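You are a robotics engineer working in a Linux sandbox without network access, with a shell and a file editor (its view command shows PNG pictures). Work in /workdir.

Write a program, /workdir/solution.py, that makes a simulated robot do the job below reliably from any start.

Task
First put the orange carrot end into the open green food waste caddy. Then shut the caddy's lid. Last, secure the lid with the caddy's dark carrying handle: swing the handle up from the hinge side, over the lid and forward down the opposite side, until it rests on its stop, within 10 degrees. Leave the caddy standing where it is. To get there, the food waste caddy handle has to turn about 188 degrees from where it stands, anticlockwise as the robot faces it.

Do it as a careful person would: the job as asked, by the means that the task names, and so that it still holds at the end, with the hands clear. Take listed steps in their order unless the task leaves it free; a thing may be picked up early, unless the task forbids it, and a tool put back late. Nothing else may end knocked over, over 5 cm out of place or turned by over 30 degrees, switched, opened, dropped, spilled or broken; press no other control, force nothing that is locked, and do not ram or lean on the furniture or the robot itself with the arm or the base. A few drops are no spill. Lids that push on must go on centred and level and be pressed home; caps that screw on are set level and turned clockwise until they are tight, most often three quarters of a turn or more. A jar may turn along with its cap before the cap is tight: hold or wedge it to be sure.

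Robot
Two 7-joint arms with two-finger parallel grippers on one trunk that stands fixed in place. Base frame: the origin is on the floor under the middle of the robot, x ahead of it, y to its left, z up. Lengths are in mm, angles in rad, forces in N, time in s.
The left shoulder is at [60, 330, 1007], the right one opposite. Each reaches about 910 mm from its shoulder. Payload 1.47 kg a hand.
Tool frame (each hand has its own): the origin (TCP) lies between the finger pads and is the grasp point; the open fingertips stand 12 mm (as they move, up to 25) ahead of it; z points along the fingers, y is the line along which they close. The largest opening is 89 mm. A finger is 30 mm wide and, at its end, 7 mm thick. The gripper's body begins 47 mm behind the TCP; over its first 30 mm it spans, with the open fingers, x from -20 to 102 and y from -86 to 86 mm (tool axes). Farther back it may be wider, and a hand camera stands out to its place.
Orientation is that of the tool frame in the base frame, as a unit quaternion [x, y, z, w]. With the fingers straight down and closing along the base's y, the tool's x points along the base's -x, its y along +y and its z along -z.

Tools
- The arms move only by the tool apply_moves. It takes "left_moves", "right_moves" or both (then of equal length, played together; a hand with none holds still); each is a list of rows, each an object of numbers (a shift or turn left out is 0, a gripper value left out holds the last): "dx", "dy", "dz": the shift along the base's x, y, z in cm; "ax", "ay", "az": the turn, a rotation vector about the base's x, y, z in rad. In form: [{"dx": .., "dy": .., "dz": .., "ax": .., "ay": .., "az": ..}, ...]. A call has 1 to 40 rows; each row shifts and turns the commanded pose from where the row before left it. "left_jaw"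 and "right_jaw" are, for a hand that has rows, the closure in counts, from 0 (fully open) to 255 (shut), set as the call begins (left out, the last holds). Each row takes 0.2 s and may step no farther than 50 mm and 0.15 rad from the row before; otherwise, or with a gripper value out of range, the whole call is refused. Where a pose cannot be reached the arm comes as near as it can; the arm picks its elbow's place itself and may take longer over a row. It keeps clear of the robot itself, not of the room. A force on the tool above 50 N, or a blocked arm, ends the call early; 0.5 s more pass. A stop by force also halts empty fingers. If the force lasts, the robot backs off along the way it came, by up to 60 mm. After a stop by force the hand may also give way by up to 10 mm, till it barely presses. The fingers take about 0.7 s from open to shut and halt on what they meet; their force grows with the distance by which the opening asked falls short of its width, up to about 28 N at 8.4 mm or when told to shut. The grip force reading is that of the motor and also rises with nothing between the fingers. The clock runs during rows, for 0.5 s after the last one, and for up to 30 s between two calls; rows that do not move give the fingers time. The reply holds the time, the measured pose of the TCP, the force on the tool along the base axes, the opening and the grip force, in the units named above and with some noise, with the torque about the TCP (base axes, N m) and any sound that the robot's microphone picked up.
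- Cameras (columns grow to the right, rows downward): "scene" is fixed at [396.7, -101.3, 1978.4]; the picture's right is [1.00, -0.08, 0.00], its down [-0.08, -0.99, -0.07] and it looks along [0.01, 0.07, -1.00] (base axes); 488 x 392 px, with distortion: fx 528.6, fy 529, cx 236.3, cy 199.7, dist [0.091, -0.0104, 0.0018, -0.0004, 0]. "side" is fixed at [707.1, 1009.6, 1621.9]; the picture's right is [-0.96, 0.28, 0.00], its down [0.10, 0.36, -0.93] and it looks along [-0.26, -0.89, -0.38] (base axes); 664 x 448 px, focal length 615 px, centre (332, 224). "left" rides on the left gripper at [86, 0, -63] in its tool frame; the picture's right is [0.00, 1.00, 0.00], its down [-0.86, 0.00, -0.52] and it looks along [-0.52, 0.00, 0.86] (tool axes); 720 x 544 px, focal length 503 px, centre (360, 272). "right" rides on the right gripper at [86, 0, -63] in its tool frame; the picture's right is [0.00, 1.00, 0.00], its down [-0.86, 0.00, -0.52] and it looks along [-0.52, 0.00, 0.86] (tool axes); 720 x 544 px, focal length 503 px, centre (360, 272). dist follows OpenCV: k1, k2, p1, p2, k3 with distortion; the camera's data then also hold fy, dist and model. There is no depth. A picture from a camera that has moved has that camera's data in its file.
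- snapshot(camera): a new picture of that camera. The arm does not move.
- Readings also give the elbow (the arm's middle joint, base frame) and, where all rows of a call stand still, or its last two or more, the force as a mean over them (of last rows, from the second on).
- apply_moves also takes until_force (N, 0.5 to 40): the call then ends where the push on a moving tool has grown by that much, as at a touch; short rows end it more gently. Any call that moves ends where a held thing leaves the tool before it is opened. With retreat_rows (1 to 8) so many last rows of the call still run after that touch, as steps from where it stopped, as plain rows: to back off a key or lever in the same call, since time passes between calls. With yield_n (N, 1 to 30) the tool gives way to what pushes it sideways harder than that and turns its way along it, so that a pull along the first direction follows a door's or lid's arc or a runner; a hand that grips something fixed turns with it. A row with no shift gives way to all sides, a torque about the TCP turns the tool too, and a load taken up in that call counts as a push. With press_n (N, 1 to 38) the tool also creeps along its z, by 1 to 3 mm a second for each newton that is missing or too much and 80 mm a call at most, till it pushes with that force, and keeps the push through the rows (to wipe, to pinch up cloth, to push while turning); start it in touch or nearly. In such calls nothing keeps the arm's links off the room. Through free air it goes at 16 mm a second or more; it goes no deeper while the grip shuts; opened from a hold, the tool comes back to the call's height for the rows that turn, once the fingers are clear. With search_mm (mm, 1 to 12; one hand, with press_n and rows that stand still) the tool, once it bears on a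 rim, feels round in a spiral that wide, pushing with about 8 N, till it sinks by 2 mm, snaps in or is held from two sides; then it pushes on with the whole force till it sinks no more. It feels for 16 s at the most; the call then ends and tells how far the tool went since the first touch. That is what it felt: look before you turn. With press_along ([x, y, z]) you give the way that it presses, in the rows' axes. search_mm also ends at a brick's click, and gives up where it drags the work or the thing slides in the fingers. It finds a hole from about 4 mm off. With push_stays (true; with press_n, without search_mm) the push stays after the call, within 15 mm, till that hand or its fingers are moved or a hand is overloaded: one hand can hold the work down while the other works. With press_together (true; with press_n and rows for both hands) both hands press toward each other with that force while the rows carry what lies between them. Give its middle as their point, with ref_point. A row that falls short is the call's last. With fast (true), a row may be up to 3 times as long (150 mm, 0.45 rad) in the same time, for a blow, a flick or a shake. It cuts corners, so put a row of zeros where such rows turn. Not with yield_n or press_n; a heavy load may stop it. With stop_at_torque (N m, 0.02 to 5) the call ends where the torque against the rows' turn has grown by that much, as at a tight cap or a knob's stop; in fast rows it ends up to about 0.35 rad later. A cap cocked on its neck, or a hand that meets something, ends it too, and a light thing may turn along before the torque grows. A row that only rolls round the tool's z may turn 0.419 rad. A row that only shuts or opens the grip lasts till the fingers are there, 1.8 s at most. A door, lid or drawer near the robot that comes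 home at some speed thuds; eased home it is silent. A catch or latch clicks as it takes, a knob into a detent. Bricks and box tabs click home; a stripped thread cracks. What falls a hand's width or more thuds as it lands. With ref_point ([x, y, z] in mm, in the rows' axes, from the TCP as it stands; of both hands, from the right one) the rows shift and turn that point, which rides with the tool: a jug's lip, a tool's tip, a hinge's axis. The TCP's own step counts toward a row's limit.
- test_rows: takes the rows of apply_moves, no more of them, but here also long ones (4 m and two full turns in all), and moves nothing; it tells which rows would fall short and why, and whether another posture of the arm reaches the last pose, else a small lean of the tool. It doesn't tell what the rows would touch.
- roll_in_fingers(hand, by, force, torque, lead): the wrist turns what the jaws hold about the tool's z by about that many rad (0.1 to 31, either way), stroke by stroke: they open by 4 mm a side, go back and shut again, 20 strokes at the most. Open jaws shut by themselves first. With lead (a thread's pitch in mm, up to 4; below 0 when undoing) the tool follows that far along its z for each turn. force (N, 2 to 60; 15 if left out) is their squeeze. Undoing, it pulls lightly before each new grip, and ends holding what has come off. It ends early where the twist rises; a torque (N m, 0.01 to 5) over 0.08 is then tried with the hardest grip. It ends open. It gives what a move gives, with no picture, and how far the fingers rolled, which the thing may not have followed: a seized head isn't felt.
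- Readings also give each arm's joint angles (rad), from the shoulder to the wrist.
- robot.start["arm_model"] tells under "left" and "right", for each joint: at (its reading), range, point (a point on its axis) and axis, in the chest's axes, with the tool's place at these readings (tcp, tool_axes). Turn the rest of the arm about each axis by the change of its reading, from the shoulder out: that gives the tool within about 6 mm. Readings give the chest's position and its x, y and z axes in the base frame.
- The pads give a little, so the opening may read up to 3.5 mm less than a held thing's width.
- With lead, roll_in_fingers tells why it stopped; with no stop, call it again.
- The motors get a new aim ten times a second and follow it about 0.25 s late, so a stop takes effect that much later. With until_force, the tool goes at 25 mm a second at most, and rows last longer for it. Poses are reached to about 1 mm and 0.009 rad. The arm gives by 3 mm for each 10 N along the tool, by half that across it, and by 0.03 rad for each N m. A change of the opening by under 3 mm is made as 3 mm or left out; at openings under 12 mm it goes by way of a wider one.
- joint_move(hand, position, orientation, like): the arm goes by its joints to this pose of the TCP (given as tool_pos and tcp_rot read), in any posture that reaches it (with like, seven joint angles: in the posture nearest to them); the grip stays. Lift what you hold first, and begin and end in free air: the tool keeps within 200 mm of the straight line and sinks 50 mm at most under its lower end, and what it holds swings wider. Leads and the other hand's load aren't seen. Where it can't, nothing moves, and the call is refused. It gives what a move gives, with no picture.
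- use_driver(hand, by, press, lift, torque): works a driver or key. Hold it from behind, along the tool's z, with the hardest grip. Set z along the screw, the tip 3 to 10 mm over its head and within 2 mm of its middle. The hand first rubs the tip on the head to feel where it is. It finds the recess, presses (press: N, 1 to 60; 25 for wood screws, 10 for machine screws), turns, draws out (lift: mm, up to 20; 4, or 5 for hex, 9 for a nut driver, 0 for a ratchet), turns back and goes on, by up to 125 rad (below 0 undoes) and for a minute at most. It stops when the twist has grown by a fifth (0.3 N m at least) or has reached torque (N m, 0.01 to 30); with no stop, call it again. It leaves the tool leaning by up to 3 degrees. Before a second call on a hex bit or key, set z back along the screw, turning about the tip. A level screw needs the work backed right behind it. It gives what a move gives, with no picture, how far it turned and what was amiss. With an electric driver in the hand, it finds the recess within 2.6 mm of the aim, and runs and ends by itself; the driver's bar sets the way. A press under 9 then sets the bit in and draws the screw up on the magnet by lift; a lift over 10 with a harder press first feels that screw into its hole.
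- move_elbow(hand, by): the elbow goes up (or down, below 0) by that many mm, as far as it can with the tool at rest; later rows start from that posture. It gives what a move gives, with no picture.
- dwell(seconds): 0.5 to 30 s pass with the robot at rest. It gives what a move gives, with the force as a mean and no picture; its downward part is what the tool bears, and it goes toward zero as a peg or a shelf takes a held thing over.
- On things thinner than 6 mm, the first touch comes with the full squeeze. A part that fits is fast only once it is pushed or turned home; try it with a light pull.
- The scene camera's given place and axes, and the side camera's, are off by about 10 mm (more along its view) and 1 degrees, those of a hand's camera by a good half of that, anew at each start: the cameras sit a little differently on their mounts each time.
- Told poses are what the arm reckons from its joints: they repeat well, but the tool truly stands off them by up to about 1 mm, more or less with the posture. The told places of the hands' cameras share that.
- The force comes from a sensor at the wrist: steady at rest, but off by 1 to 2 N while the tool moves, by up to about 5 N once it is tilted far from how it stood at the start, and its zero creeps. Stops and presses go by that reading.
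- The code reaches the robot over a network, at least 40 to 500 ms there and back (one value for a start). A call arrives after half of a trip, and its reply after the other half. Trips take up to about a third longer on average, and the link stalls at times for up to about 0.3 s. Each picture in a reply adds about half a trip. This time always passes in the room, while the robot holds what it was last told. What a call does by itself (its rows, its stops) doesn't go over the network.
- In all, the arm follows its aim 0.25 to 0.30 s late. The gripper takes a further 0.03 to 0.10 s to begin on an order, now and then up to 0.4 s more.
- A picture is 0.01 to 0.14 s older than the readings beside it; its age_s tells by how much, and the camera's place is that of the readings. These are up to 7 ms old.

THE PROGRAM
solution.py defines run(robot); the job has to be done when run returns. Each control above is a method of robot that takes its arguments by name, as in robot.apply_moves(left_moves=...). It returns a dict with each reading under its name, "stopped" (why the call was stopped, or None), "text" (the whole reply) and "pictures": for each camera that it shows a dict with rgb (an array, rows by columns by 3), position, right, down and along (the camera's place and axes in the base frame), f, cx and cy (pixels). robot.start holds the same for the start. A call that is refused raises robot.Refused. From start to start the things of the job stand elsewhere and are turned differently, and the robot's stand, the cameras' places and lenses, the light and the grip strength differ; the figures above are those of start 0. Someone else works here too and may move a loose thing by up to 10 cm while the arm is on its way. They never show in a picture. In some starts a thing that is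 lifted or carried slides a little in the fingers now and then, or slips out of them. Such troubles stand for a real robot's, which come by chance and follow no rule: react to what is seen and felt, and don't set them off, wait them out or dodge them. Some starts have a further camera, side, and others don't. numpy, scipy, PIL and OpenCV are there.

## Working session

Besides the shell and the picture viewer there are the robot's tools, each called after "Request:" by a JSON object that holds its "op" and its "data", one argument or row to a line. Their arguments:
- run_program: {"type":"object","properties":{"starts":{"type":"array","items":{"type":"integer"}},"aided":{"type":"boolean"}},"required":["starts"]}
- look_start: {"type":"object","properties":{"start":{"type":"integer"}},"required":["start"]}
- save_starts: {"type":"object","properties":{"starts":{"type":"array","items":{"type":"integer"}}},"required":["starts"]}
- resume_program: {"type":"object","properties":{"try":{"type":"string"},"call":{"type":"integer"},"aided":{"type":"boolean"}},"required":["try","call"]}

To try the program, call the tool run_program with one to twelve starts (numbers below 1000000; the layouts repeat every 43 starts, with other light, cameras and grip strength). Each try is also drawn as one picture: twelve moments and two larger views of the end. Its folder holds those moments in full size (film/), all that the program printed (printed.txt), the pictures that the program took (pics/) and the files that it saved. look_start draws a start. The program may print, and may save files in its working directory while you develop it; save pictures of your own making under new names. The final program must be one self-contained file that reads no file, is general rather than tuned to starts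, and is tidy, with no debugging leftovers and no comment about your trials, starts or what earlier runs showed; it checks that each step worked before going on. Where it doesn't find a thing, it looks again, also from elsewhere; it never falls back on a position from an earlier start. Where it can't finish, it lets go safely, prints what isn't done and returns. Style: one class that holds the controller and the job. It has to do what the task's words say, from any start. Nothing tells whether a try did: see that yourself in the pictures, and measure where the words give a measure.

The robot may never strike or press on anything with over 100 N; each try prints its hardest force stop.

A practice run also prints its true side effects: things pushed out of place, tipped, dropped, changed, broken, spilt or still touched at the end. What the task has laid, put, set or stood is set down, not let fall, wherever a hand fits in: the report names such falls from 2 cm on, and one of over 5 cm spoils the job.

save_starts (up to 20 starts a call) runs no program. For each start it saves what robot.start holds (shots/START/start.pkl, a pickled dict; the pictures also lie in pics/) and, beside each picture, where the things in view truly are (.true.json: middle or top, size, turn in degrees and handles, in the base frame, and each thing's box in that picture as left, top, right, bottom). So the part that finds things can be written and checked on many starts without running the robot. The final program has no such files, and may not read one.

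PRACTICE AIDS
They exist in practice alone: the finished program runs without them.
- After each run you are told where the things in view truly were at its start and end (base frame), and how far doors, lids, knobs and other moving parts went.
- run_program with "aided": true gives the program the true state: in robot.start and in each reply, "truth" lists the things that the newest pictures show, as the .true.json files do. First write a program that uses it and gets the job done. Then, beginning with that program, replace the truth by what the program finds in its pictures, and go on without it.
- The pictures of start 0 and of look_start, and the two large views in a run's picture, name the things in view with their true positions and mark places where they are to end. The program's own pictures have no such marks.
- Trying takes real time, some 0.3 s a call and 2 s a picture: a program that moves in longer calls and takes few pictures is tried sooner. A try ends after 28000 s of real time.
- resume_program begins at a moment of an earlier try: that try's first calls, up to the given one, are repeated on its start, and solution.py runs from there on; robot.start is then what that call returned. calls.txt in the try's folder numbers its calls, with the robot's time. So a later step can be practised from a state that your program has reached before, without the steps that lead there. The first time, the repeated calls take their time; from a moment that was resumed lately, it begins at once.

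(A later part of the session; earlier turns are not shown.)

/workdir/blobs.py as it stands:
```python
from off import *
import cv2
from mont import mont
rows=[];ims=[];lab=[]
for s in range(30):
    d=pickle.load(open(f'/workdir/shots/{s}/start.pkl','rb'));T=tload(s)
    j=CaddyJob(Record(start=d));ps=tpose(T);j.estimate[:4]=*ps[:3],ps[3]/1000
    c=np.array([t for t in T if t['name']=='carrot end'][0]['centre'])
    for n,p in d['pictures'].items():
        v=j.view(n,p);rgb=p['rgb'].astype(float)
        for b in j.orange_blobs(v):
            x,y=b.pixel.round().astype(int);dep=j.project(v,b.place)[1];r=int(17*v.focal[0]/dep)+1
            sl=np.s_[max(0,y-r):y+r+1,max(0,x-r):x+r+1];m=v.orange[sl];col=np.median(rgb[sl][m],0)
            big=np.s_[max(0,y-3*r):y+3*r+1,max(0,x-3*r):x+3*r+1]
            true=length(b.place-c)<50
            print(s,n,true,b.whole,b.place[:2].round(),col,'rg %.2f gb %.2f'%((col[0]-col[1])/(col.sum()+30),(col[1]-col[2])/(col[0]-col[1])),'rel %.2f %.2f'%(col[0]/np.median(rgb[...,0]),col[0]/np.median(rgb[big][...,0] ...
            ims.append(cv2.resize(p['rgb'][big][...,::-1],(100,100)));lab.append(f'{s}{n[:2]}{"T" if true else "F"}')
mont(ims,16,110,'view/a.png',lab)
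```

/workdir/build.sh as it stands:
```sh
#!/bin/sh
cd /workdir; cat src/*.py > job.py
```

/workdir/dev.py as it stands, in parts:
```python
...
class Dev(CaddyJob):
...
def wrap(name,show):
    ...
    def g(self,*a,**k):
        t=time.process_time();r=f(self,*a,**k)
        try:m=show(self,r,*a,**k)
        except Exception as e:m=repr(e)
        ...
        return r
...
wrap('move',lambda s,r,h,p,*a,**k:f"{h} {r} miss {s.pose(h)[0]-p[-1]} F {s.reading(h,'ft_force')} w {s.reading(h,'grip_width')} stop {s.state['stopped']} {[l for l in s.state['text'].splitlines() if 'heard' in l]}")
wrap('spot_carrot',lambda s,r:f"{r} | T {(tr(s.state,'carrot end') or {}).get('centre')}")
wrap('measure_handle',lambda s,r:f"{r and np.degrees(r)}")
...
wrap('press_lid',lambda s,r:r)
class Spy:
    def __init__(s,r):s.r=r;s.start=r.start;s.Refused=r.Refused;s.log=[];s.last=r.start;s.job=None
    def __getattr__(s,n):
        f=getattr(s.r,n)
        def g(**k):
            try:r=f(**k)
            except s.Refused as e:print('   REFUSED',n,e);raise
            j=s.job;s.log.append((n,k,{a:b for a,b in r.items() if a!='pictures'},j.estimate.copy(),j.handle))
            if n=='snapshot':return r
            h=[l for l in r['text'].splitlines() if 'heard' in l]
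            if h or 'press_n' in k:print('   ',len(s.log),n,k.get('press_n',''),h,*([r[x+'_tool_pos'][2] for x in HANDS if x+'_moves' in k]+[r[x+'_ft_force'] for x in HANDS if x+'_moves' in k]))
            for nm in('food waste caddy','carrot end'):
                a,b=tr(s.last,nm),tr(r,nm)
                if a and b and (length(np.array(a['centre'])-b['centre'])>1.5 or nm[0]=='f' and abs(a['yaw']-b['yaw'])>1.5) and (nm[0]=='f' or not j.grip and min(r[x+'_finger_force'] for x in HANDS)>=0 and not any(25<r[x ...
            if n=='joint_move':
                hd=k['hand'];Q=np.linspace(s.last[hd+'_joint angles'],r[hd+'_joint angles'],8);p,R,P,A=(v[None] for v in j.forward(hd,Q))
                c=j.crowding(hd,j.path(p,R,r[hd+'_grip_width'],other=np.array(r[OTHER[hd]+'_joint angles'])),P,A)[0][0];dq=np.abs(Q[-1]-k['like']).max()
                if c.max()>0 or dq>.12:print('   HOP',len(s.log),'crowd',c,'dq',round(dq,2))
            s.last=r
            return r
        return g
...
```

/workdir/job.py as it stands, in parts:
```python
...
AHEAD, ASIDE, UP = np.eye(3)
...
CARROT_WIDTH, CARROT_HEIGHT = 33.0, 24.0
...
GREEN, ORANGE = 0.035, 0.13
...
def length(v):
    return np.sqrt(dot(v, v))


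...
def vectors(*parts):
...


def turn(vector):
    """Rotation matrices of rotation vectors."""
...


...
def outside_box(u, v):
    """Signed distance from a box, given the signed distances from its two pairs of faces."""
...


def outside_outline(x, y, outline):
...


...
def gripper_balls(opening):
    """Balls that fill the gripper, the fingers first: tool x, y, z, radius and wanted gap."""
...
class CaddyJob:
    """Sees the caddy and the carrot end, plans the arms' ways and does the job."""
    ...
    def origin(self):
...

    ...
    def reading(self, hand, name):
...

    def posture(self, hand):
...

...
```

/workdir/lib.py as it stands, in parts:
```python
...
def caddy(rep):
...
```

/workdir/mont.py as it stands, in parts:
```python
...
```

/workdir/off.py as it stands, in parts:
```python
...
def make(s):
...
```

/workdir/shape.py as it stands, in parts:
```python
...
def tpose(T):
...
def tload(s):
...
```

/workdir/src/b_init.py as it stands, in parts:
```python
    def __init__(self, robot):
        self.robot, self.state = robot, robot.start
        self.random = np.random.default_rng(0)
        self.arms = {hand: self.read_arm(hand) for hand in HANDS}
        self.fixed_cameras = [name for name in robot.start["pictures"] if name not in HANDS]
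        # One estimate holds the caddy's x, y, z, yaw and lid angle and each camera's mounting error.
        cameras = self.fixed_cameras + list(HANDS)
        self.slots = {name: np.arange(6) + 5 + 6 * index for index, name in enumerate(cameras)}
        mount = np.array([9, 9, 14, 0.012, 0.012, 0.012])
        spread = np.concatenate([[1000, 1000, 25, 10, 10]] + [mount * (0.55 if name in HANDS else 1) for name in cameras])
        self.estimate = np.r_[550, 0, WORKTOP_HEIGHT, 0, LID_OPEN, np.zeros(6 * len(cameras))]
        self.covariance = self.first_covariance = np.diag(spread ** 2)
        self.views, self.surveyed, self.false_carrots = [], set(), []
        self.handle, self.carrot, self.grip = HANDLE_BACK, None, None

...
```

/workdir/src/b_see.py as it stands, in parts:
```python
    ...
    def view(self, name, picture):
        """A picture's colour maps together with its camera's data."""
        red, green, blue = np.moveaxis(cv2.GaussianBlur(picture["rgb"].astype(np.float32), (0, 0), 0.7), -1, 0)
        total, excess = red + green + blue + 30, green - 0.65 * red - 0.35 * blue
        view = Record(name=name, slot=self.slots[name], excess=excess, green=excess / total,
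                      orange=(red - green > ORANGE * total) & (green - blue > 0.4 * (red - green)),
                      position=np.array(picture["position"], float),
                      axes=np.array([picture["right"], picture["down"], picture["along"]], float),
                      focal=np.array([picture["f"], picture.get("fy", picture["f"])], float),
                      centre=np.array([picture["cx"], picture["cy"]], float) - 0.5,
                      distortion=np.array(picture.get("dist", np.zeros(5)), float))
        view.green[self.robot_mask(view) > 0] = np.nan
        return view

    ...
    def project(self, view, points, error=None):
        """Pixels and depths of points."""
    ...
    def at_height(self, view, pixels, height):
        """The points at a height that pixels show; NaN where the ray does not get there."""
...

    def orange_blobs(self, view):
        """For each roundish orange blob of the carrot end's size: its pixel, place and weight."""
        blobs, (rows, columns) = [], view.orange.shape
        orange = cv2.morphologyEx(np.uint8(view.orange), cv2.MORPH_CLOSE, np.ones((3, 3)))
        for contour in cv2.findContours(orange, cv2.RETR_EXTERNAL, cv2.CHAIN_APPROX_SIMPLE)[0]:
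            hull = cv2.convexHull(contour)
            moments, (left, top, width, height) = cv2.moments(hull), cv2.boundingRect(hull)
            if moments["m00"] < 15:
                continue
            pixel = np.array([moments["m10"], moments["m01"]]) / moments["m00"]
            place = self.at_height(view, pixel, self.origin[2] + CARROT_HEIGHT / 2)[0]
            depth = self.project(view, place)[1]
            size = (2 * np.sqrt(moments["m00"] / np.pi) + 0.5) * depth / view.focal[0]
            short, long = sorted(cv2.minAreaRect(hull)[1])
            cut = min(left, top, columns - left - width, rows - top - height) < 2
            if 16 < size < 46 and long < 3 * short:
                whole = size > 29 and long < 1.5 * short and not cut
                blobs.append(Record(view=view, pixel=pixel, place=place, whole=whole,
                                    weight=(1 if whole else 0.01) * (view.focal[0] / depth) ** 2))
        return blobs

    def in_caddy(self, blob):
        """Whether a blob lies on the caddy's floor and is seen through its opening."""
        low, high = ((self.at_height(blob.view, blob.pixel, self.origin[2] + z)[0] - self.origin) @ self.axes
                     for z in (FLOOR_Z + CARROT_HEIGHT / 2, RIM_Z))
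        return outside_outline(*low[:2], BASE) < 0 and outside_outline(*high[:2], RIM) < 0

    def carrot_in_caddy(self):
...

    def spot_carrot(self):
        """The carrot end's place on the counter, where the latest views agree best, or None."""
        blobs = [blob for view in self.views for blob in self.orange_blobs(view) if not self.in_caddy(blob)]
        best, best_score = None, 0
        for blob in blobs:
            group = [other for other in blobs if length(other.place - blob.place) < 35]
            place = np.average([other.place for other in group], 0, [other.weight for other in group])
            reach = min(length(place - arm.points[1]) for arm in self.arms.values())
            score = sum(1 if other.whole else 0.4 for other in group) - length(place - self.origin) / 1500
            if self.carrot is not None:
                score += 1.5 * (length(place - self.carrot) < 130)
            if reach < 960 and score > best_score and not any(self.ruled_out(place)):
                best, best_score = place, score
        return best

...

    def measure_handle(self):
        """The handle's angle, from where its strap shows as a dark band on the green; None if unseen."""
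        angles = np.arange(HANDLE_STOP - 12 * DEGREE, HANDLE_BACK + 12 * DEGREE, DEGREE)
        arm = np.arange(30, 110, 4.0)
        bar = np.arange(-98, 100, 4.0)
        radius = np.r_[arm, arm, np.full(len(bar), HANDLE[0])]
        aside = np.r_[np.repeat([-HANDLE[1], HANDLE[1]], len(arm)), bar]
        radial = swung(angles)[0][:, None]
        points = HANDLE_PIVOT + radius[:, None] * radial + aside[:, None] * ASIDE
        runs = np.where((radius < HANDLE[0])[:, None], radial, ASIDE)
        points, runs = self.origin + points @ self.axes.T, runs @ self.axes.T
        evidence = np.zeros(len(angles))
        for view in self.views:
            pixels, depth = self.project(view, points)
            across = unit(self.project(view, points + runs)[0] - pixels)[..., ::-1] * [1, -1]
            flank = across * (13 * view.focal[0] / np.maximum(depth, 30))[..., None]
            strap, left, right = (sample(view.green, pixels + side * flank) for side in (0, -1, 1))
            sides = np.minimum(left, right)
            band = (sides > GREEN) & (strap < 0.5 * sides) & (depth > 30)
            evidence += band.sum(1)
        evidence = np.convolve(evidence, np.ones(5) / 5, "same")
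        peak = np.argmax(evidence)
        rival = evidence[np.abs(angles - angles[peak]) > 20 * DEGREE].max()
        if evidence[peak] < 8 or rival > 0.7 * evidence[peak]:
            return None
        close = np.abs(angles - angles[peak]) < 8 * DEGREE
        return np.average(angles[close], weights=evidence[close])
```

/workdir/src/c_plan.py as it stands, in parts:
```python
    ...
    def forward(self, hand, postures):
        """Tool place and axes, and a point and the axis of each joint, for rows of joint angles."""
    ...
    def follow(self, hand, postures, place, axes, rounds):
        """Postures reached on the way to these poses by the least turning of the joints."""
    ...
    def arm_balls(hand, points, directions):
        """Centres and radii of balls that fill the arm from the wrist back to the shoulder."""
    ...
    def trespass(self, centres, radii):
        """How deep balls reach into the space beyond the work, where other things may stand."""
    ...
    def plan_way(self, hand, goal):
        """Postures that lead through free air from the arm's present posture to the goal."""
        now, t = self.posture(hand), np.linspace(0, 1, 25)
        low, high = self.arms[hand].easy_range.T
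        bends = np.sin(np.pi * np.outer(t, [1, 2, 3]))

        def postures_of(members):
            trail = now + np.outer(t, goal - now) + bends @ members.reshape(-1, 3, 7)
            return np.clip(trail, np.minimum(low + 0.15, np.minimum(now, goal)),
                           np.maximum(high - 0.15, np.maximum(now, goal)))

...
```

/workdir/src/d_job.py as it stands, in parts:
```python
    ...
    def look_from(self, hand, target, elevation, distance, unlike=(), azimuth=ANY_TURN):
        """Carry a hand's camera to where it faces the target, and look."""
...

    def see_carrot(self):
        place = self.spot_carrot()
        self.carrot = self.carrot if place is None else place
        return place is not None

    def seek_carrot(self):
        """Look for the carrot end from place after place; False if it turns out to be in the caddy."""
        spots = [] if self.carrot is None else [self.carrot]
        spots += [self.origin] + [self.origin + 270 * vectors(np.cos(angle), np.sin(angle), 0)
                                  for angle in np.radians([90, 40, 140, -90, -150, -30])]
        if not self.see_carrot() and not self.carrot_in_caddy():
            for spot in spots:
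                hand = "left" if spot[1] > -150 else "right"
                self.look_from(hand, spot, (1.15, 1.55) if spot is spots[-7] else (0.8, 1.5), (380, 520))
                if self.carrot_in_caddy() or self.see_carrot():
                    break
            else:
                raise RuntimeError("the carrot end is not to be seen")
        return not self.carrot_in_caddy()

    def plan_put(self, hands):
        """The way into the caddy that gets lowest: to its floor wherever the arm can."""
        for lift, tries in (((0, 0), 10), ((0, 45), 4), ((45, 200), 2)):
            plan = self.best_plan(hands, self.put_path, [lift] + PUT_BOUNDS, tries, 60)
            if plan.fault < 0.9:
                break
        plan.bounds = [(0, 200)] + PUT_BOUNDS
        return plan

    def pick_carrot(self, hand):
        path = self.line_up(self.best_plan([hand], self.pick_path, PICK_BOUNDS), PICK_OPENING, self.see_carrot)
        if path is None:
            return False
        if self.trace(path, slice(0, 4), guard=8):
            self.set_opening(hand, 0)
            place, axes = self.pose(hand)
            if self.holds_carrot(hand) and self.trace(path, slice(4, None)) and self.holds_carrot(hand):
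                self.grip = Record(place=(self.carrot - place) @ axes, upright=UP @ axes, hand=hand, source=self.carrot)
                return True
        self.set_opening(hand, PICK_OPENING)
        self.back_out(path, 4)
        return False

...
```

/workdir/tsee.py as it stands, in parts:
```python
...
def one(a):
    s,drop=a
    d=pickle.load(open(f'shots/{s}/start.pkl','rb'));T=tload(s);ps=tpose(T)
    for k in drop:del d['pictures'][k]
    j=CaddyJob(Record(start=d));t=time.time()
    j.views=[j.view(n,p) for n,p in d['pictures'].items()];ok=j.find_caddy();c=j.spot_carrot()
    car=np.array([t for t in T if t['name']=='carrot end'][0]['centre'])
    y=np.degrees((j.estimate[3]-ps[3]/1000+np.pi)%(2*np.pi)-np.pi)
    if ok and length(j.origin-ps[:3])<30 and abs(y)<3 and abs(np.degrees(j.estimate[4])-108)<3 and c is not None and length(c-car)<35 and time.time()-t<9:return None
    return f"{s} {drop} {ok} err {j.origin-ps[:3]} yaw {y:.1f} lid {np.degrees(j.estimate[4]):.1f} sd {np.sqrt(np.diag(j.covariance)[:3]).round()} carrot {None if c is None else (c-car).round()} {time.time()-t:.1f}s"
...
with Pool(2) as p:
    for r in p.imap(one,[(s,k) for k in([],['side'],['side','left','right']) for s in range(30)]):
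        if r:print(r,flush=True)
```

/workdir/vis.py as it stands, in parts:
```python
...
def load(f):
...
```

View /workdir/view/a.png

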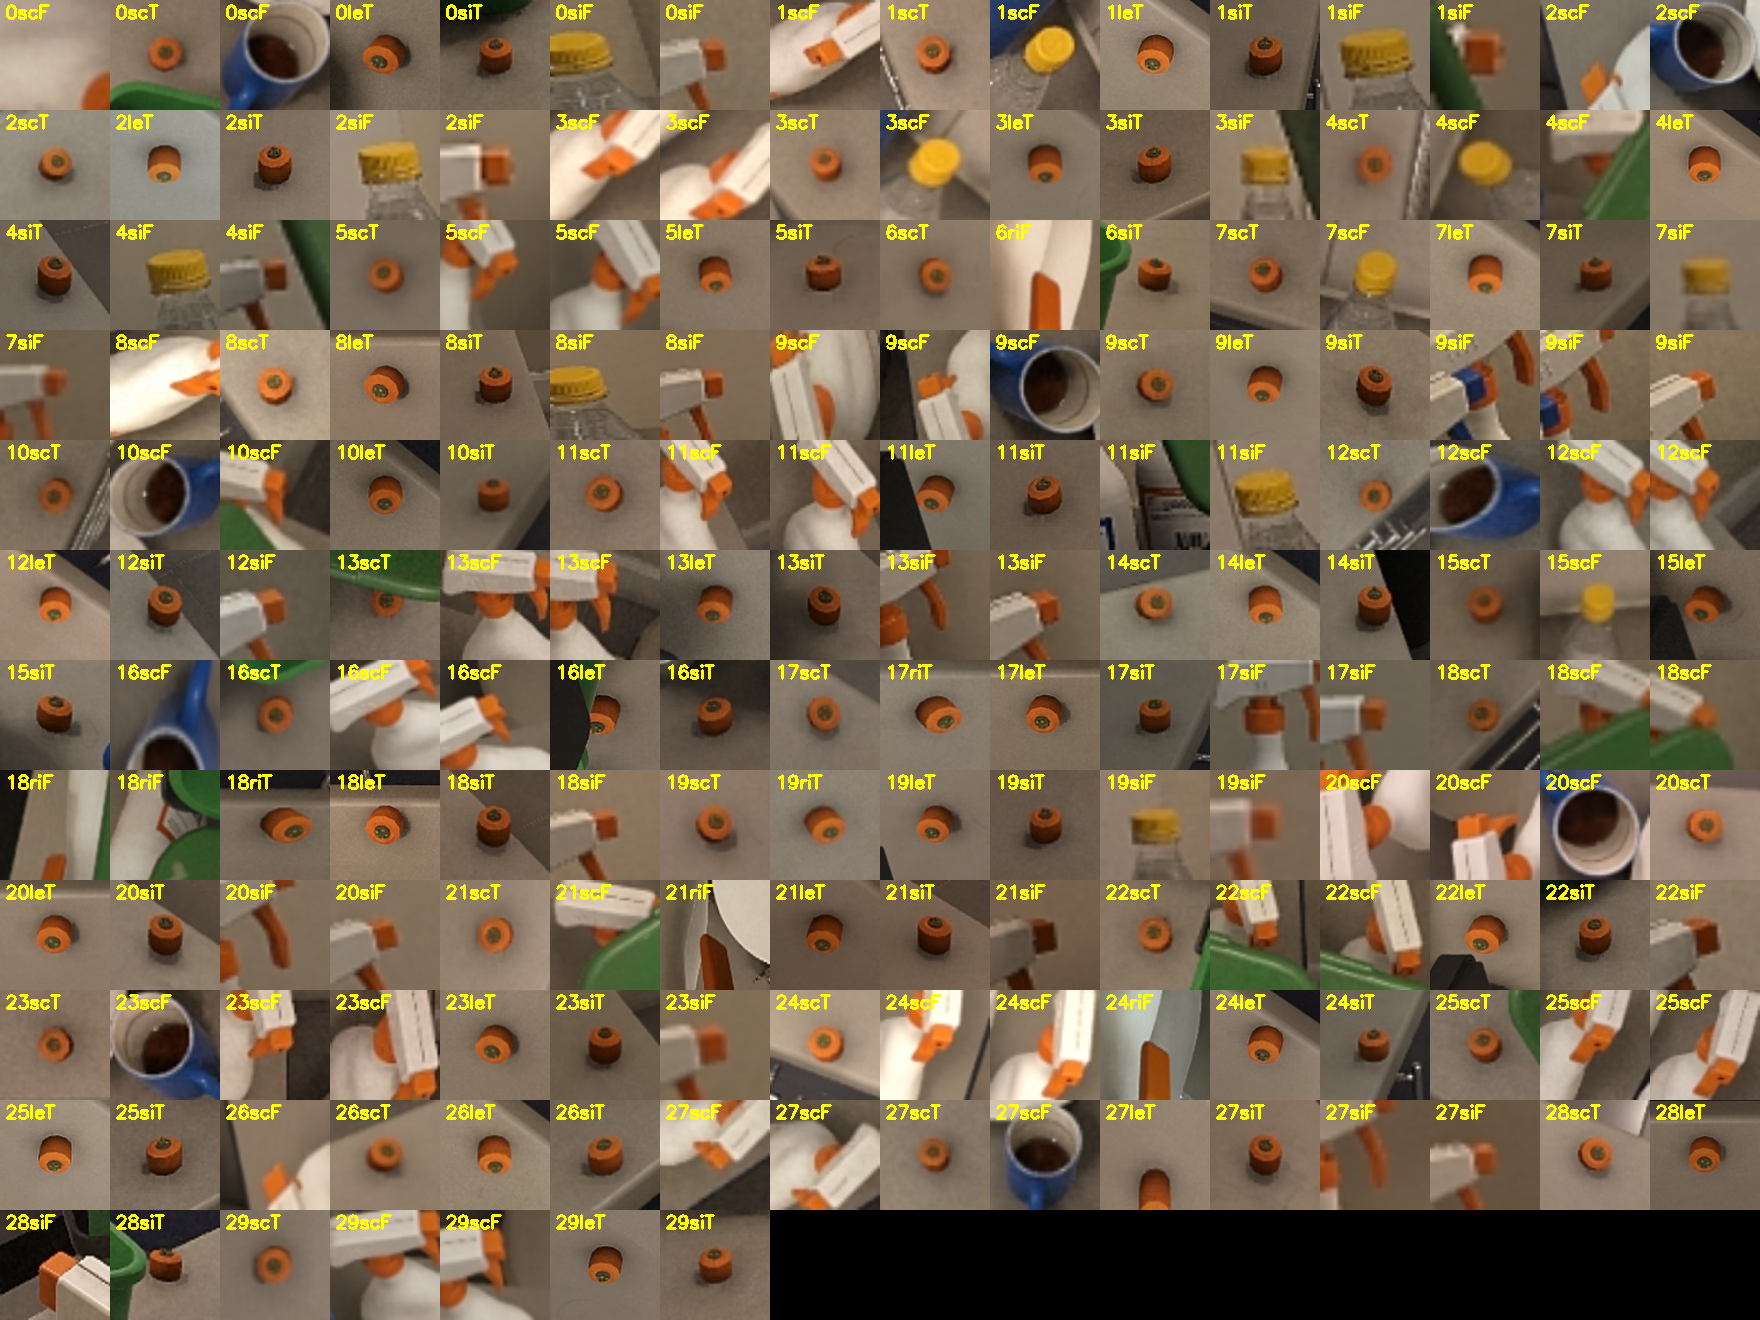

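```bash
cd /workdir && cat shape.py | head -30; python - <<'E'
from off import *
T=tload(1)
seen=set()
for t in T:
    if t['name'] not in seen: seen.add(t['name']);print(t)
E
python mont.py view/a.png 6 330 $(for s in $(seq 0 29); do echo shots/$s/pics/000_scene.png; done)
```

```text
from lib import *;from vis import *;import glob
SH=dict(rf=95,ra=108,rr=35,rz0=180,rz1=188,wf=90,wa=103,wr=30,bf=72,ba=85,br=25,l0=0,l1=190,la=108,lr=35,t0=0,t1=11,tab=200,taba=30,bev=2)
def ring(hx,hy,r,z,cx=0):
    t=np.linspace(0,np.pi/2,7);o=[]
    for k,(sx,sy) in enumerate([(1,1),(-1,1),(-1,-1),(1,-1)]):
        a=t+k*np.pi/2;o.append(np.c_[cx+sx*(hx-r)+r*np.cos(a),sy*(hy-r)+r*np.sin(a),np.full(7,z)])
    return np.vstack(o)
def parts(S,lid):
    b=S['bev']
    rim=np.vstack([ring(S['rf']-d,S['ra']-d,S['rr']-d,z) for d,z in((b,S['rz0']),(0,S['rz0']+b),(0,S['rz1']-b),(b,S['rz1']))])
    wall=np.vstack([ring(S['wf'],S['wa'],S['wr'],180),ring(S['bf'],S['ba'],S['br'],0)])
    L=np.vstack([ring((S['l1']-S['l0'])/2-d,S['la']-d,S['lr']-d,z,(S['l1']+S['l0'])/2) for d,z in((b,S['t0']),(0,S['t0']+b),(0,S['t1']-b),(b,S['t1']))])
    T=np.vstack([ring(10,S['taba'],3,z,S['tab']-10) for z in(2,8)])
    R=rv([0,-lid,0]);return [rim,wall,L@R.T+[-95,0,189],T@R.T+[-95,0,189]]
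def cam(c,e):
    C=np.array([c['right'],c['down'],c['along']]);C2=rv(e[3:]/1000)@C
    return dict(c,position=c['position']+e[:3]@C,right=C2[0],down=C2[1],along=C2[2])
def world(P,pose): return P@rv([0,0,pose[3]/1000]).T+pose[:3]
def outline(c,PP,step=6):
    U=[proj(c,P).astype(np.float32) for P in PP];Hs=[cv2.convexHull(u,returnPoints=False)[:,0] for u in U];off=np.cumsum([0]+[len(p) for p in PP]);o=[]
    for k,(u,h) in enumerate(zip(U,Hs)):
        a,b=h,np.roll(h,-1);ln=np.linalg.norm(u[b]-u[a],axis=1);cum=np.r_[0,np.cumsum(ln)];s=np.arange(0,cum[-1],step);i=np.searchsorted(cum,s,'right')-1;t=(s-cum[i])/ln[i]
        p=u[a[i]]+(u[b[i]]-u[a[i]])*t[:,None];d=(u[b[i]]-u[a[i]])/ln[i,None];n=np.c_[d[:,1],-d[:,0]];n*=np.sign(((p-u.mean(0))*n).sum(1))[:,None]
        keep=np.array([all(cv2.pointPolygonTest(U[j][Hs[j]],tuple(map(float,q+2*m)),True)<-1.5 for j in range(len(U)) if j!=k) for q,m in zip(p,n)])
        o.append(np.c_[a[i]+off[k],b[i]+off[k],t,n][keep])
    return np.vstack(o)
def feats(rgb):
    f=cv2.GaussianBlur(rgb.astype(np.float32),(0,0),.7);R,G,B=f[...,0],f[...,1],f[...,2]
    e=G-.65*R-.35*B;return e,e/(R+G+B+30)
def edges(F,p,n,rng):
{'name': 'carrot end', 'centre': [604.0, 198.0, 912.0], 'size': [33.0, 33.0, 24.0], 'yaw': -30.0, 'tilt': 0, 'foot_top_z': [900.0, 924.0], 'box': [275, 391, 295, 415]}
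{'name': 'food waste caddy', 'centre': [460.0, -58.0, 994.0], 'size': [216.0, 190.0, 188.0], 'yaw': -107.0, 'tilt': 0, 'foot_top_z': [900.0, 1088.0], 'box': [225, 225, 326, 343]}
{'name': 'food waste caddy lid', 'centre': [584.0, -96.0, 1179.0], 'handles': [[612.0, -104.0, 1275.0]], 'moves': 'turns', 'axis': [0.29, 0.96, 0.0], 'pivot': [551.0, -86.0, 1089.0], 'now': 108.0, 'shut_open': [0.0, 108.0], 'box': [182, 155, 234, 260]}
{'name': 'food waste caddy handle', 'centre': [549.0, -85.0, 1053.0], 'handles': [[581.0, -95.0, 1051.0]], 'moves': 'turns', 'axis': [-0.29, -0.96, 0.0], 'pivot': [460.0, -58.0, 1060.0], 'now': -94.0, 'shut_open': [-94.0, 94.0], 'box': [206, 243, 290, 290]}
{'name': 'spray bottle trigger', 'centre': [493.0, -318.0, 1125.0], 'handles': [[488.0, -314.0, 1120.0]], 'moves': 'turns', 'axis': [-0.57, -0.82, 0.0], 'pivot': [497.0, -321.0, 1148.0], 'now': -0.0, 'shut_open': [0.0, 20.0]}
{'name': 'limescale spray trigger', 'centre': [608.0, -316.0, 1125.0], 'handles': [[603.0, -312.0, 1120.0]], 'moves': 'turns', 'axis': [-0.63, -0.78, 0.0], 'pivot': [611.0, -319.0, 1148.0], 'now': -0.0, 'shut_open': [0.0, 20.0], 'box': [156, 204, 165, 223]}
{'name': 'spray bottle', 'centre': [523.0, -339.0, 1035.0], 'size': [111.0, 58.0, 270.0], 'yaw': -35.0, 'tilt': 0, 'foot_top_z': [900.0, 1170.0], 'box': [174, 187, 218, 290]}
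{'name': 'limescale spray', 'centre': [636.0, -339.0, 1035.0], 'size': [111.0, 58.0, 270.0], 'yaw': -39.0, 'tilt': 0, 'foot_top_z': [900.0, 1170.0], 'box': [125, 193, 177, 303]}
```

View /workdir/view/a.png

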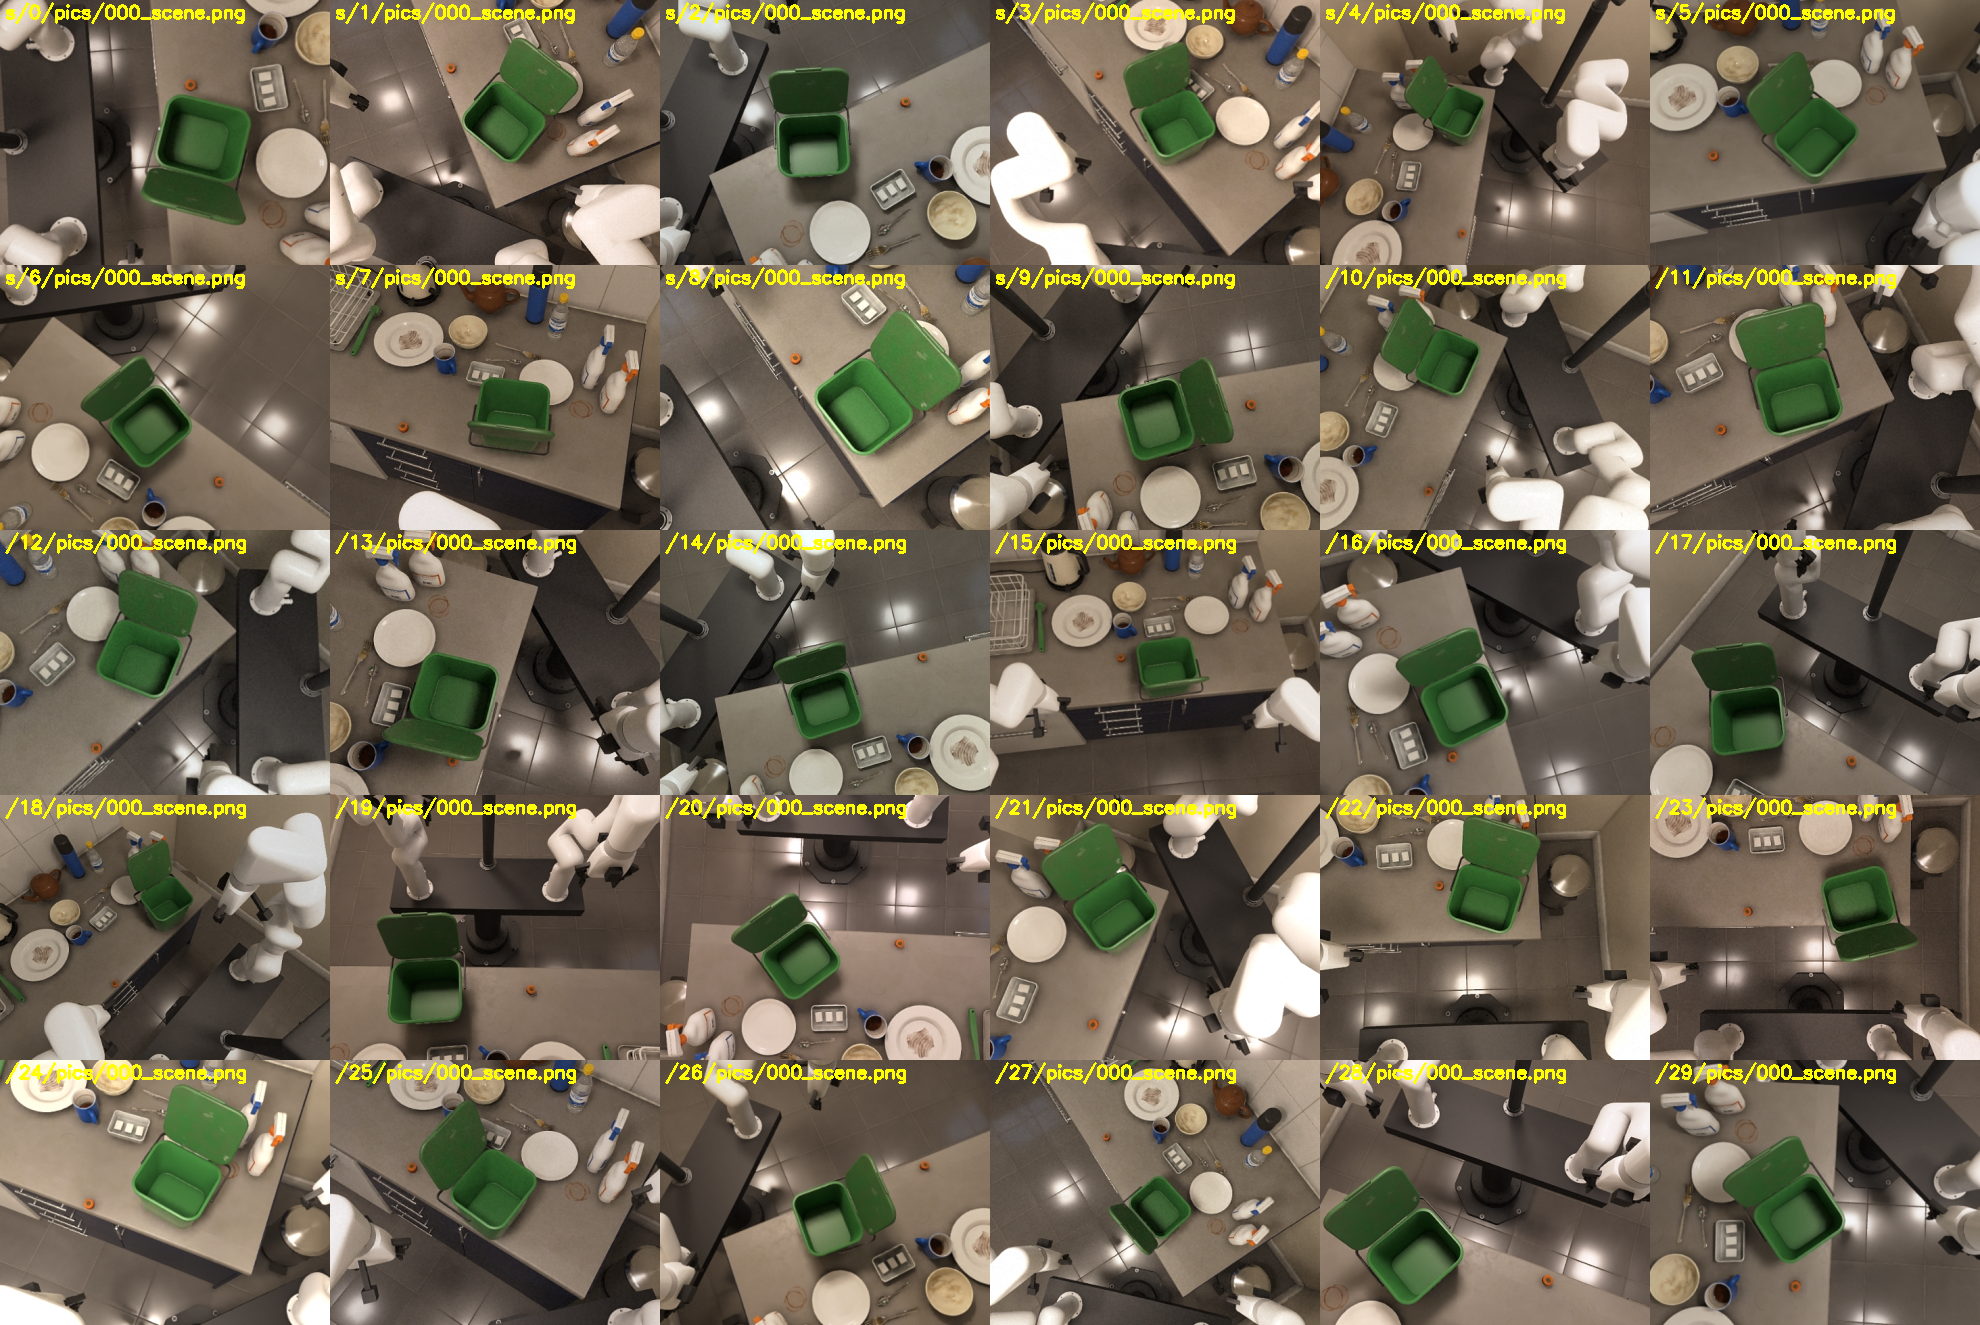

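```bash
cd /workdir && cat > t.py <<'E'
from off import *
for s in range(30):
    j=make(s);o=[]
    for n in('spray bottle','limescale spray'):
        t=next((t for t in j.T if t['name']==n),None)
        if not t:o.append('   none');continue
        c=np.array(t['centre']);a=np.radians(t['yaw']);u=np.linspace(0,6.28,24)
        P=c+vectors(55*np.cos(u),30*np.sin(u),0)@turn(a*UP).T;P[:,2]=950
        tr=j.trespass(P,np.full(24,200.))-200
        o.append(f"{c[:2]} yaw {t['yaw']:4.0f} d {length((c-j.origin)[:2]):.0f} beyond {tr.min():5.0f}")
    print(s,j.origin[:2],round(np.degrees(j.estimate[3])),'carrot',j.carrot[:2],o)
E
python t.py
```

```text
0 [499. -57.] 71 carrot [496. 112.] ['   none', '   none']
1 [460. -58.] 163 carrot [604. 198.] ['[ 523. -339.] yaw  -35 d 288 beyond    27', '[ 636. -339.] yaw  -39 d 332 beyond    74']
2 [523.  36.] -68 carrot [774. 325.] ['[ 523. -339.] yaw  -35 d 375 beyond    60', '[ 636. -339.] yaw  -39 d 392 beyond   119']
3 [548.  36.] -147 carrot [800. 366.] ['[ 488. -375.] yaw  -35 d 415 beyond    67', '[ 601. -375.] yaw  -39 d 414 beyond   123']
4 [ 439. -102.] 120 carrot [713. 317.] ['[ 488. -375.] yaw  -35 d 277 beyond    22', '[ 601. -375.] yaw  -39 d 317 beyond    60']
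5 [585.  83.] 174 carrot [862. 295.] ['[ 523. -339.] yaw  -35 d 427 beyond    63', '[ 636. -339.] yaw  -39 d 425 beyond   123']
6 [684. 113.] 31 carrot [911. 315.] ['[ 559. -375.] yaw  -35 d 504 beyond   102', '[ 672. -375.] yaw  -39 d 488 beyond   158']
7 [614.  -4.] -35 carrot [792. 317.] ['[ 559. -375.] yaw  -35 d 375 beyond    66', '[ 672. -375.] yaw  -39 d 376 beyond   109']
8 [ 585. -109.] -177 carrot [538. 153.] ['   none', '   none']
9 [467. -38.] -128 carrot [701. 193.] ['[ 488. -375.] yaw  -35 d 338 beyond    54', '[ 601. -375.] yaw  -39 d 363 beyond   105']
10 [ 447. -112.] 136 carrot [695. 305.] ['[ 488. -375.] yaw  -35 d 266 beyond    12', '[ 601. -375.] yaw  -39 d 305 beyond    48']
11 [438. -37.] 127 carrot [643. 115.] ['[ 488. -375.] yaw  -35 d 342 beyond    63', '[ 601. -375.] yaw  -39 d 375 beyond   117']
12 [513.  11.] 71 carrot [646. 270.] ['[ 523. -339.] yaw  -35 d 350 beyond    51', '[ 636. -339.] yaw  -39 d 371 beyond   107']
13 [588.  54.] -131 carrot [685. 207.] ['[ 488. -375.] yaw  -35 d 441 beyond    65', '[ 601. -375.] yaw  -39 d 429 beyond   120']
14 [537.  32.] -40 carrot [760. 380.] ['[ 488. -375.] yaw  -35 d 410 beyond    67', '[ 601. -375.] yaw  -39 d 412 beyond   124']
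15 [627. -71.] 3 carrot [741. 110.] ['   none', '   none']
16 [576.  71.] 54 carrot [744. 113.] ['[ 488. -375.] yaw  -35 d 455 beyond    72', '[ 601. -375.] yaw  -39 d 447 beyond   132']
17 [ 611. -122.] 40 carrot [537. 216.] ['   none', '   none']
18 [ 548. -227.] 169 carrot [466. 217.] ['   none', '   none']
19 [ 624. -182.] 4 carrot [585. 163.] ['   none', '   none']
20 [ 710. -124.] 39 carrot [636. 233.] ['   none', '   none']
21 [452. -59.] 103 carrot [658. 214.] ['[ 559. -304.] yaw  -35 d 267 beyond    13', '[ 672. -304.] yaw  -39 d 329 beyond    70']
22 [612. -51.] 161 carrot [706. 116.] ['   none', '   none']
23 [ 631. -192.] 14 carrot [604. 209.] ['   none', '   none']
24 [549. -64.] 126 carrot [643. 195.] ['[ 559. -375.] yaw  -35 d 311 beyond    45', '[ 672. -375.] yaw  -39 d 334 beyond    80']
25 [501.  23.] -140 carrot [713. 264.] ['[ 488. -375.] yaw  -35 d 398 beyond    72', '[ 601. -375.] yaw  -39 d 410 beyond   132']
26 [583.   2.] -137 carrot [844. 371.] ['[ 559. -375.] yaw  -35 d 378 beyond    77', '[ 672. -375.] yaw  -39 d 387 beyond   124']
27 [585.   8.] -36 carrot [881. 328.] ['[ 559. -375.] yaw  -35 d 384 beyond    80', '[ 672. -375.] yaw  -39 d 393 beyond   127']
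28 [613. -73.] 62 carrot [533. 305.] ['   none', '   none']
29 [565.  73.] 82 carrot [718. 216.] ['[ 488. -375.] yaw  -35 d 455 beyond    75', '[ 601. -375.] yaw  -39 d 449 beyond   136']
```

```bash
cd /workdir && python - <<'E'
s=open('src/b_see.py').read()
s=s.replace('''        view = Record(name=name, slot=self.slots[name], excess=excess, green=excess / total,
                      orange=(red - green > ORANGE * total) & (green - blue > 0.4 * (red - green)),
''','''        orange = (red - green > ORANGE * total) & (np.abs(green - blue - 0.8 * (red - green)) < 0.4 * (red - green))
        view = Record(name=name, slot=self.slots[name], red=red, orange=orange, excess=excess, green=excess / total,
''')
a=s.index("    def orange_blobs");b=s.index("    def in_caddy")
s=s[:a]+'''    def orange_blobs(self, view):
        """The bright, roundish orange blobs of the carrot end's size in a view."""
        blobs, (rows, columns) = [], view.orange.shape
        orange = cv2.morphologyEx(np.uint8(view.orange), cv2.MORPH_CLOSE, np.ones((3, 3)))
        for contour in cv2.findContours(orange, cv2.RETR_EXTERNAL, cv2.CHAIN_APPROX_SIMPLE)[0]:
            hull = cv2.convexHull(contour)
            moments, (left, top, width, height) = cv2.moments(hull), cv2.boundingRect(hull)
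            if moments["m00"] < 15:
                continue
            pixel = np.array([moments["m10"], moments["m01"]]) / moments["m00"]
            place = self.at_height(view, pixel, self.origin[2] + CARROT_HEIGHT / 2)[0]
            scale = view.focal[0] / self.project(view, place)[1]
            size = (2 * np.sqrt(moments["m00"] / np.pi) + 0.5) / scale
            short, long = sorted(cv2.minAreaRect(hull)[1])
            box = np.s_[top:top + height, left:left + width]
            around = view.red[max(0, top - height):top + 2 * height, max(0, left - width):left + 2 * width]
            bright = np.percentile(view.red[box][orange[box] > 0], 90) > 0.75 * np.median(around)
            if bright and 16 < size < 46 and long < 3 * short:
                cut = min(left, top, columns - left - width, rows - top - height) < 2
                whole = size > 29 and long < 1.5 * short and not cut
                blobs.append(Record(view=view, pixel=pixel, place=place, whole=whole,
                                    weight=(1 if whole else 0.01) * scale ** 2))
        return blobs

'''+s[b:]
a=s.index("    def spot_carrot");b=s.index("    def measure_handle")
s=s[:a]+'''    def counter_blobs(self, views):
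        return [blob for view in views for blob in self.orange_blobs(view) if not self.in_caddy(blob)
                and min(length(blob.place - arm.points[1]) for arm in self.arms.values()) < 1000]

    def spot_carrot(self, earlier=()):
        """Update the carrot end's place on the counter from the latest views; False if they lack it.

        A blob counts if it lies near the last known place, or if a view from elsewhere confirms it.
        """
        blobs = self.counter_blobs(self.views)
        witnesses, best_score, best = blobs + self.counter_blobs(earlier), 0, None
        for blob in blobs:
            group = [other for other in blobs if length(other.place - blob.place) < 45]
            familiar = self.carrot is not None and length(blob.place - self.carrot) < 130
            confirmed = any(length(other.place - blob.place) < 45 and
                            length(other.view.position - blob.view.position) > 150 for other in witnesses)
            score = (familiar + confirmed) * sum(1 if other.whole else 0.3 for other in group)
            if blob.whole and score > best_score:
                best_score = score
                best = np.average([other.place for other in group], 0, [other.weight for other in group])
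        self.carrot = self.carrot if best is None else best
        return best is not None

'''+s[b:]
open('src/b_see.py','w').write(s)
s=open('src/b_init.py').read()
s=s.replace("self.views, self.surveyed, self.false_carrots = [], set(), []","self.views, self.surveyed = [], set()")
open('src/b_init.py','w').write(s)
s=open('src/d_job.py').read()
a=s.index("    def see_carrot");b=s.index("    def plan_put")
s=s[:a]+'''    def seek_carrot(self):
        """Look for the carrot end from place after place; False if it turns out to be in the caddy."""
        ring = [self.origin + 270 * vectors(np.cos(angle), np.sin(angle), 0)
                for angle in np.radians([90, 40, 140, -90, -150, -30])]
        spots = ring + [self.origin] if self.carrot is None else [self.origin, self.carrot] + ring
        spots[:0] = [blob.place for blob in self.counter_blobs(self.views) if blob.whole][:2]
        earlier = []
        while not self.carrot_in_caddy():
            if self.spot_carrot(earlier):
                return True
            if not spots:
                raise RuntimeError("the carrot end is not to be seen")
            spot, earlier = spots.pop(0), earlier + self.views
            steep = length(spot - self.origin) < 100
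            self.look_from("left" if spot[1] > -150 else "right", spot, (1.2 if steep else 0.8, 1.55), (420, 560))
        return False

'''+s[b:]
s=s.replace("PICK_OPENING, self.see_carrot)","PICK_OPENING, self.spot_carrot)")
open('src/d_job.py','w').write(s)
s=open('src/c_plan.py').read()
s=s.replace("np.linspace(0, 1, 25)","np.linspace(0, 1, 31)")
open('src/c_plan.py','w').write(s)
s=open('tsee.py').read()
s=s.replace("c=j.spot_carrot()","j.spot_carrot();c=j.carrot").replace("([],['side'],['side','left','right'])","([],['side'])")
open('tsee.py','w').write(s)
E
./build.sh; python blobs.py > /tmp/blobs.txt; awk '{print $3,$4}' /tmp/blobs.txt | sort | uniq -c; grep 'False True' /tmp/blobs.txt;  grep 'True False' /tmp/blobs.txt; awk '$3=="True"' /tmp/blobs.txt | wc -l; python tsee.py
```

```text
     60 False False
      9 False True
      1 True False
     91 True True
1 side False True [  -96. -1701.] [122.   51.5  17. ] rg 0.32 gb 0.49 rel 1.06 1.11
2 scene False True [924. 123.] [40. 20. 11.] rg 0.20 gb 0.45 rel 0.41 0.62
2 side False True [ -284. -1500.] [145.   66.   20.5] rg 0.30 gb 0.58 rel 1.08 1.07
17 side False True [ 1124. -1185.] [107.5  52.   16.5] rg 0.27 gb 0.64 rel 0.95 1.02
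18 side False True [  695. -1345.] [122.   52.5  23.5] rg 0.30 gb 0.42 rel 1.00 0.88
19 side False True [ 1151. -1890.] [128.   62.5  32. ] rg 0.26 gb 0.47 rel 1.06 1.04
20 side False True [  741. -1296.] [130.  60.  27.] rg 0.28 gb 0.47 rel 1.04 1.00
22 scene False True [ 941. -222.] [133.5  70.5  30. ] rg 0.24 gb 0.64 rel 1.33 1.52
27 side False True [-117. -924.] [131.5  73.5  45.5] rg 0.21 gb 0.48 rel 1.08 1.29
27 left True False [875. 328.] [126.  58.  20.] rg 0.29 gb 0.56 rel 1.50 0.88
92
6 ['side'] True err [ 3.79  5.67 -5.92] yaw 0.4 lid 108.1 sd [11.  6.  9.] carrot None 3.9s
```

```bash
cd /workdir && cat > t.py <<'E'
from off import *
import cv2
R={True:[],False:[]}
for s in range(30):
    d=pickle.load(open(f'/workdir/shots/{s}/start.pkl','rb'));T=tload(s)
    j=CaddyJob(Record(start=d));ps=tpose(T);j.estimate[:4]=*ps[:3],ps[3]/1000
    c=np.array([t for t in T if t['name']=='carrot end'][0]['centre'])
    for n,p in d['pictures'].items():
        v=j.view(n,p);o=cv2.morphologyEx(np.uint8(v.orange), cv2.MORPH_CLOSE, np.ones((3, 3)))
        for ct in cv2.findContours(o, cv2.RETR_EXTERNAL, cv2.CHAIN_APPROX_SIMPLE)[0]:
            l,t,w,h=cv2.boundingRect(ct)
            if w*h<25:continue
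            pl=j.at_height(v,np.array([l+w/2,t+h/2]),912)[0];true=length(pl-c)<50
            box=np.s_[t:t+h,l:l+w];hi=np.percentile(v.red[box][o[box]>0],75)
            if not true and (hi>70 or not length(pl-c)<400):continue
            R[true].append([hi/np.median(v.red[max(0,t-k*h):t+(k+1)*h,max(0,l-k*w):l+(k+1)*w]) for k in(1,3)]+[hi/np.median(v.red)])
for k in R:print(k,len(R[k]));print(np.sort(np.array(R[k]),0)[::1 if k else -1][:6])
E
python t.py
```

```text
True 93
[[0.77 0.74 0.91]
 [1.03 1.02 0.91]
 [1.04 1.06 0.92]
 [1.06 1.08 0.95]
 [1.07 1.11 0.96]
 [1.09 1.12 0.99]]
False 25
[[1.09 0.96 0.74]
 [0.87 0.86 0.66]
 [0.8  0.69 0.57]
 [0.77 0.62 0.54]
 [0.72 0.54 0.52]
 [0.69 0.53 0.51]]
```

```bash
cd /workdir && python - <<'E'
s=open('src/b_see.py').read()
a=s.index("            box = np.s_[top:top");b=s.index("        return blobs\n")
s=s[:a]+'''            if 16 < size < 46 and long < 3 * short:
                box = np.s_[top:top + height, left:left + width]
                cut = min(left, top, columns - left - width, rows - top - height) < 2
                whole = size > 29 and long < 1.5 * short and not cut
                bright = np.percentile(view.red[box][orange[box] > 0], 75) > 0.68 * np.median(view.red)
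                blobs.append(Record(view=view, pixel=pixel, place=place, whole=whole, bright=bright,
                                    weight=(1 if whole else 0.01) * scale ** 2))
'''+s[b:]
s=s.replace("The bright, roundish orange","The roundish orange")
s=s.replace('''        return [blob for view in views for blob in self.orange_blobs(view) if not self.in_caddy(blob)
                and min(length(blob.place - arm.points[1]) for arm in self.arms.values()) < 1000]
''','''        """The blobs within reach on the counter that are too bright to be coffee."""
        return [blob for view in views for blob in self.orange_blobs(view)
                if blob.bright and not self.in_caddy(blob)
                and min(length(blob.place - arm.points[1]) for arm in self.arms.values()) < 1000]
''')
open('src/b_see.py','w').write(s)
s=open('dev.py').read()
s=s.replace('''wrap('spot_carrot',lambda s,r:f"{r} |''','''wrap('spot_carrot',lambda s,r,*a:f"{r} {s.carrot} |''')
s=s.replace('''class Spy:''','''def bottles(j,hand,Q,w):
    p,R,P,A=j.forward(hand,Q);g=gripper_balls(w);arm,r=j.arm_balls(hand,P,A)
    C=np.concatenate([p[:,None]+g[:,:3]@np.swapaxes(R,1,2),arm],1);r=np.r_[g[:,3],r];best=999
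    for t in j.robot.bottles.values():
        x,y,z=np.moveaxis((C-t['centre'])@turn(np.radians(t['yaw'])*UP),-1,0)
        best=min(best,(outside_box(outside_outline(x,y,(56,30,25)),z-135)-r).min())
    return best
def move(self,hand,places,axes,**k):
    q=self.posture(hand)[None];Q=[]
    for p,R in zip(places,axes):q=self.follow(hand,q,p[None],R[None],6);Q.append(q[0])
    r=Dev._move(self,hand,places,axes,**k);b=bottles(self,hand,np.array(Q),self.reading(hand,'grip_width'));dq=np.abs(self.posture(hand)-Q[-1]).max()
    if b<70:print('   BOTTLE move',round(b))
    if r and dq>.15:print('   POSTURE off',self.posture(hand)-Q[-1])
    return r
Dev._move=Dev.move;Dev.move=move
class Spy:''')
s=s.replace("s.job=None\n","s.job=None;s.bottles={};s.note(r.start)\n    def note(s,r):s.bottles.update({n:tr(r,n) for n in('spray bottle','limescale spray') if tr(r,n)})\n")
s=s.replace("            if n=='snapshot':return r\n","            s.note(r)\n            if n=='snapshot':return r\n")
s=s.replace("            s.last=r\n","                b=bottles(j,hd,Q,r[hd+'_grip_width'])\n                if b<70:print('   BOTTLE hop',len(s.log),round(b))\n            s.last=r\n")
open('dev.py','w').write(s)
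E
./build.sh; python tsee.py; cat summ.py
```

```text
6 ['side'] True err [ 3.79  5.67 -5.92] yaw 0.4 lid 108.1 sd [11.  6.  9.] carrot None 3.5s
import json,glob,pickle,os,numpy as np
for s in sorted(int(x) for x in os.listdir('shots')):
    T={}
    for f in glob.glob(f'shots/{s}/pics/*.true.json'):
        for t in json.load(open(f))['things']: T[t['name']]=t
    d=pickle.load(open(f'shots/{s}/start.pkl','rb'))
    c=T.get('carrot end');b=T['food waste caddy'];l=T['food waste caddy lid'];h=T['food waste caddy handle']
    print(s,list(d['pictures']),'chest',d['chest position'],'L',d['left_tool_pos'])
    print('   carrot',c and (c['centre'],c['size'],c['tilt']),'caddy',b['centre'],b['size'],b['yaw'],b['foot_top_z'])
    print('   lid',l['pivot'],l['axis'],l['now'],l['shut_open'],l['handles'],'H',h['pivot'],h['now'],h['shut_open'],h['handles'],[k for k in T if 'caddy' not in k and 'carrot' not in k])
```

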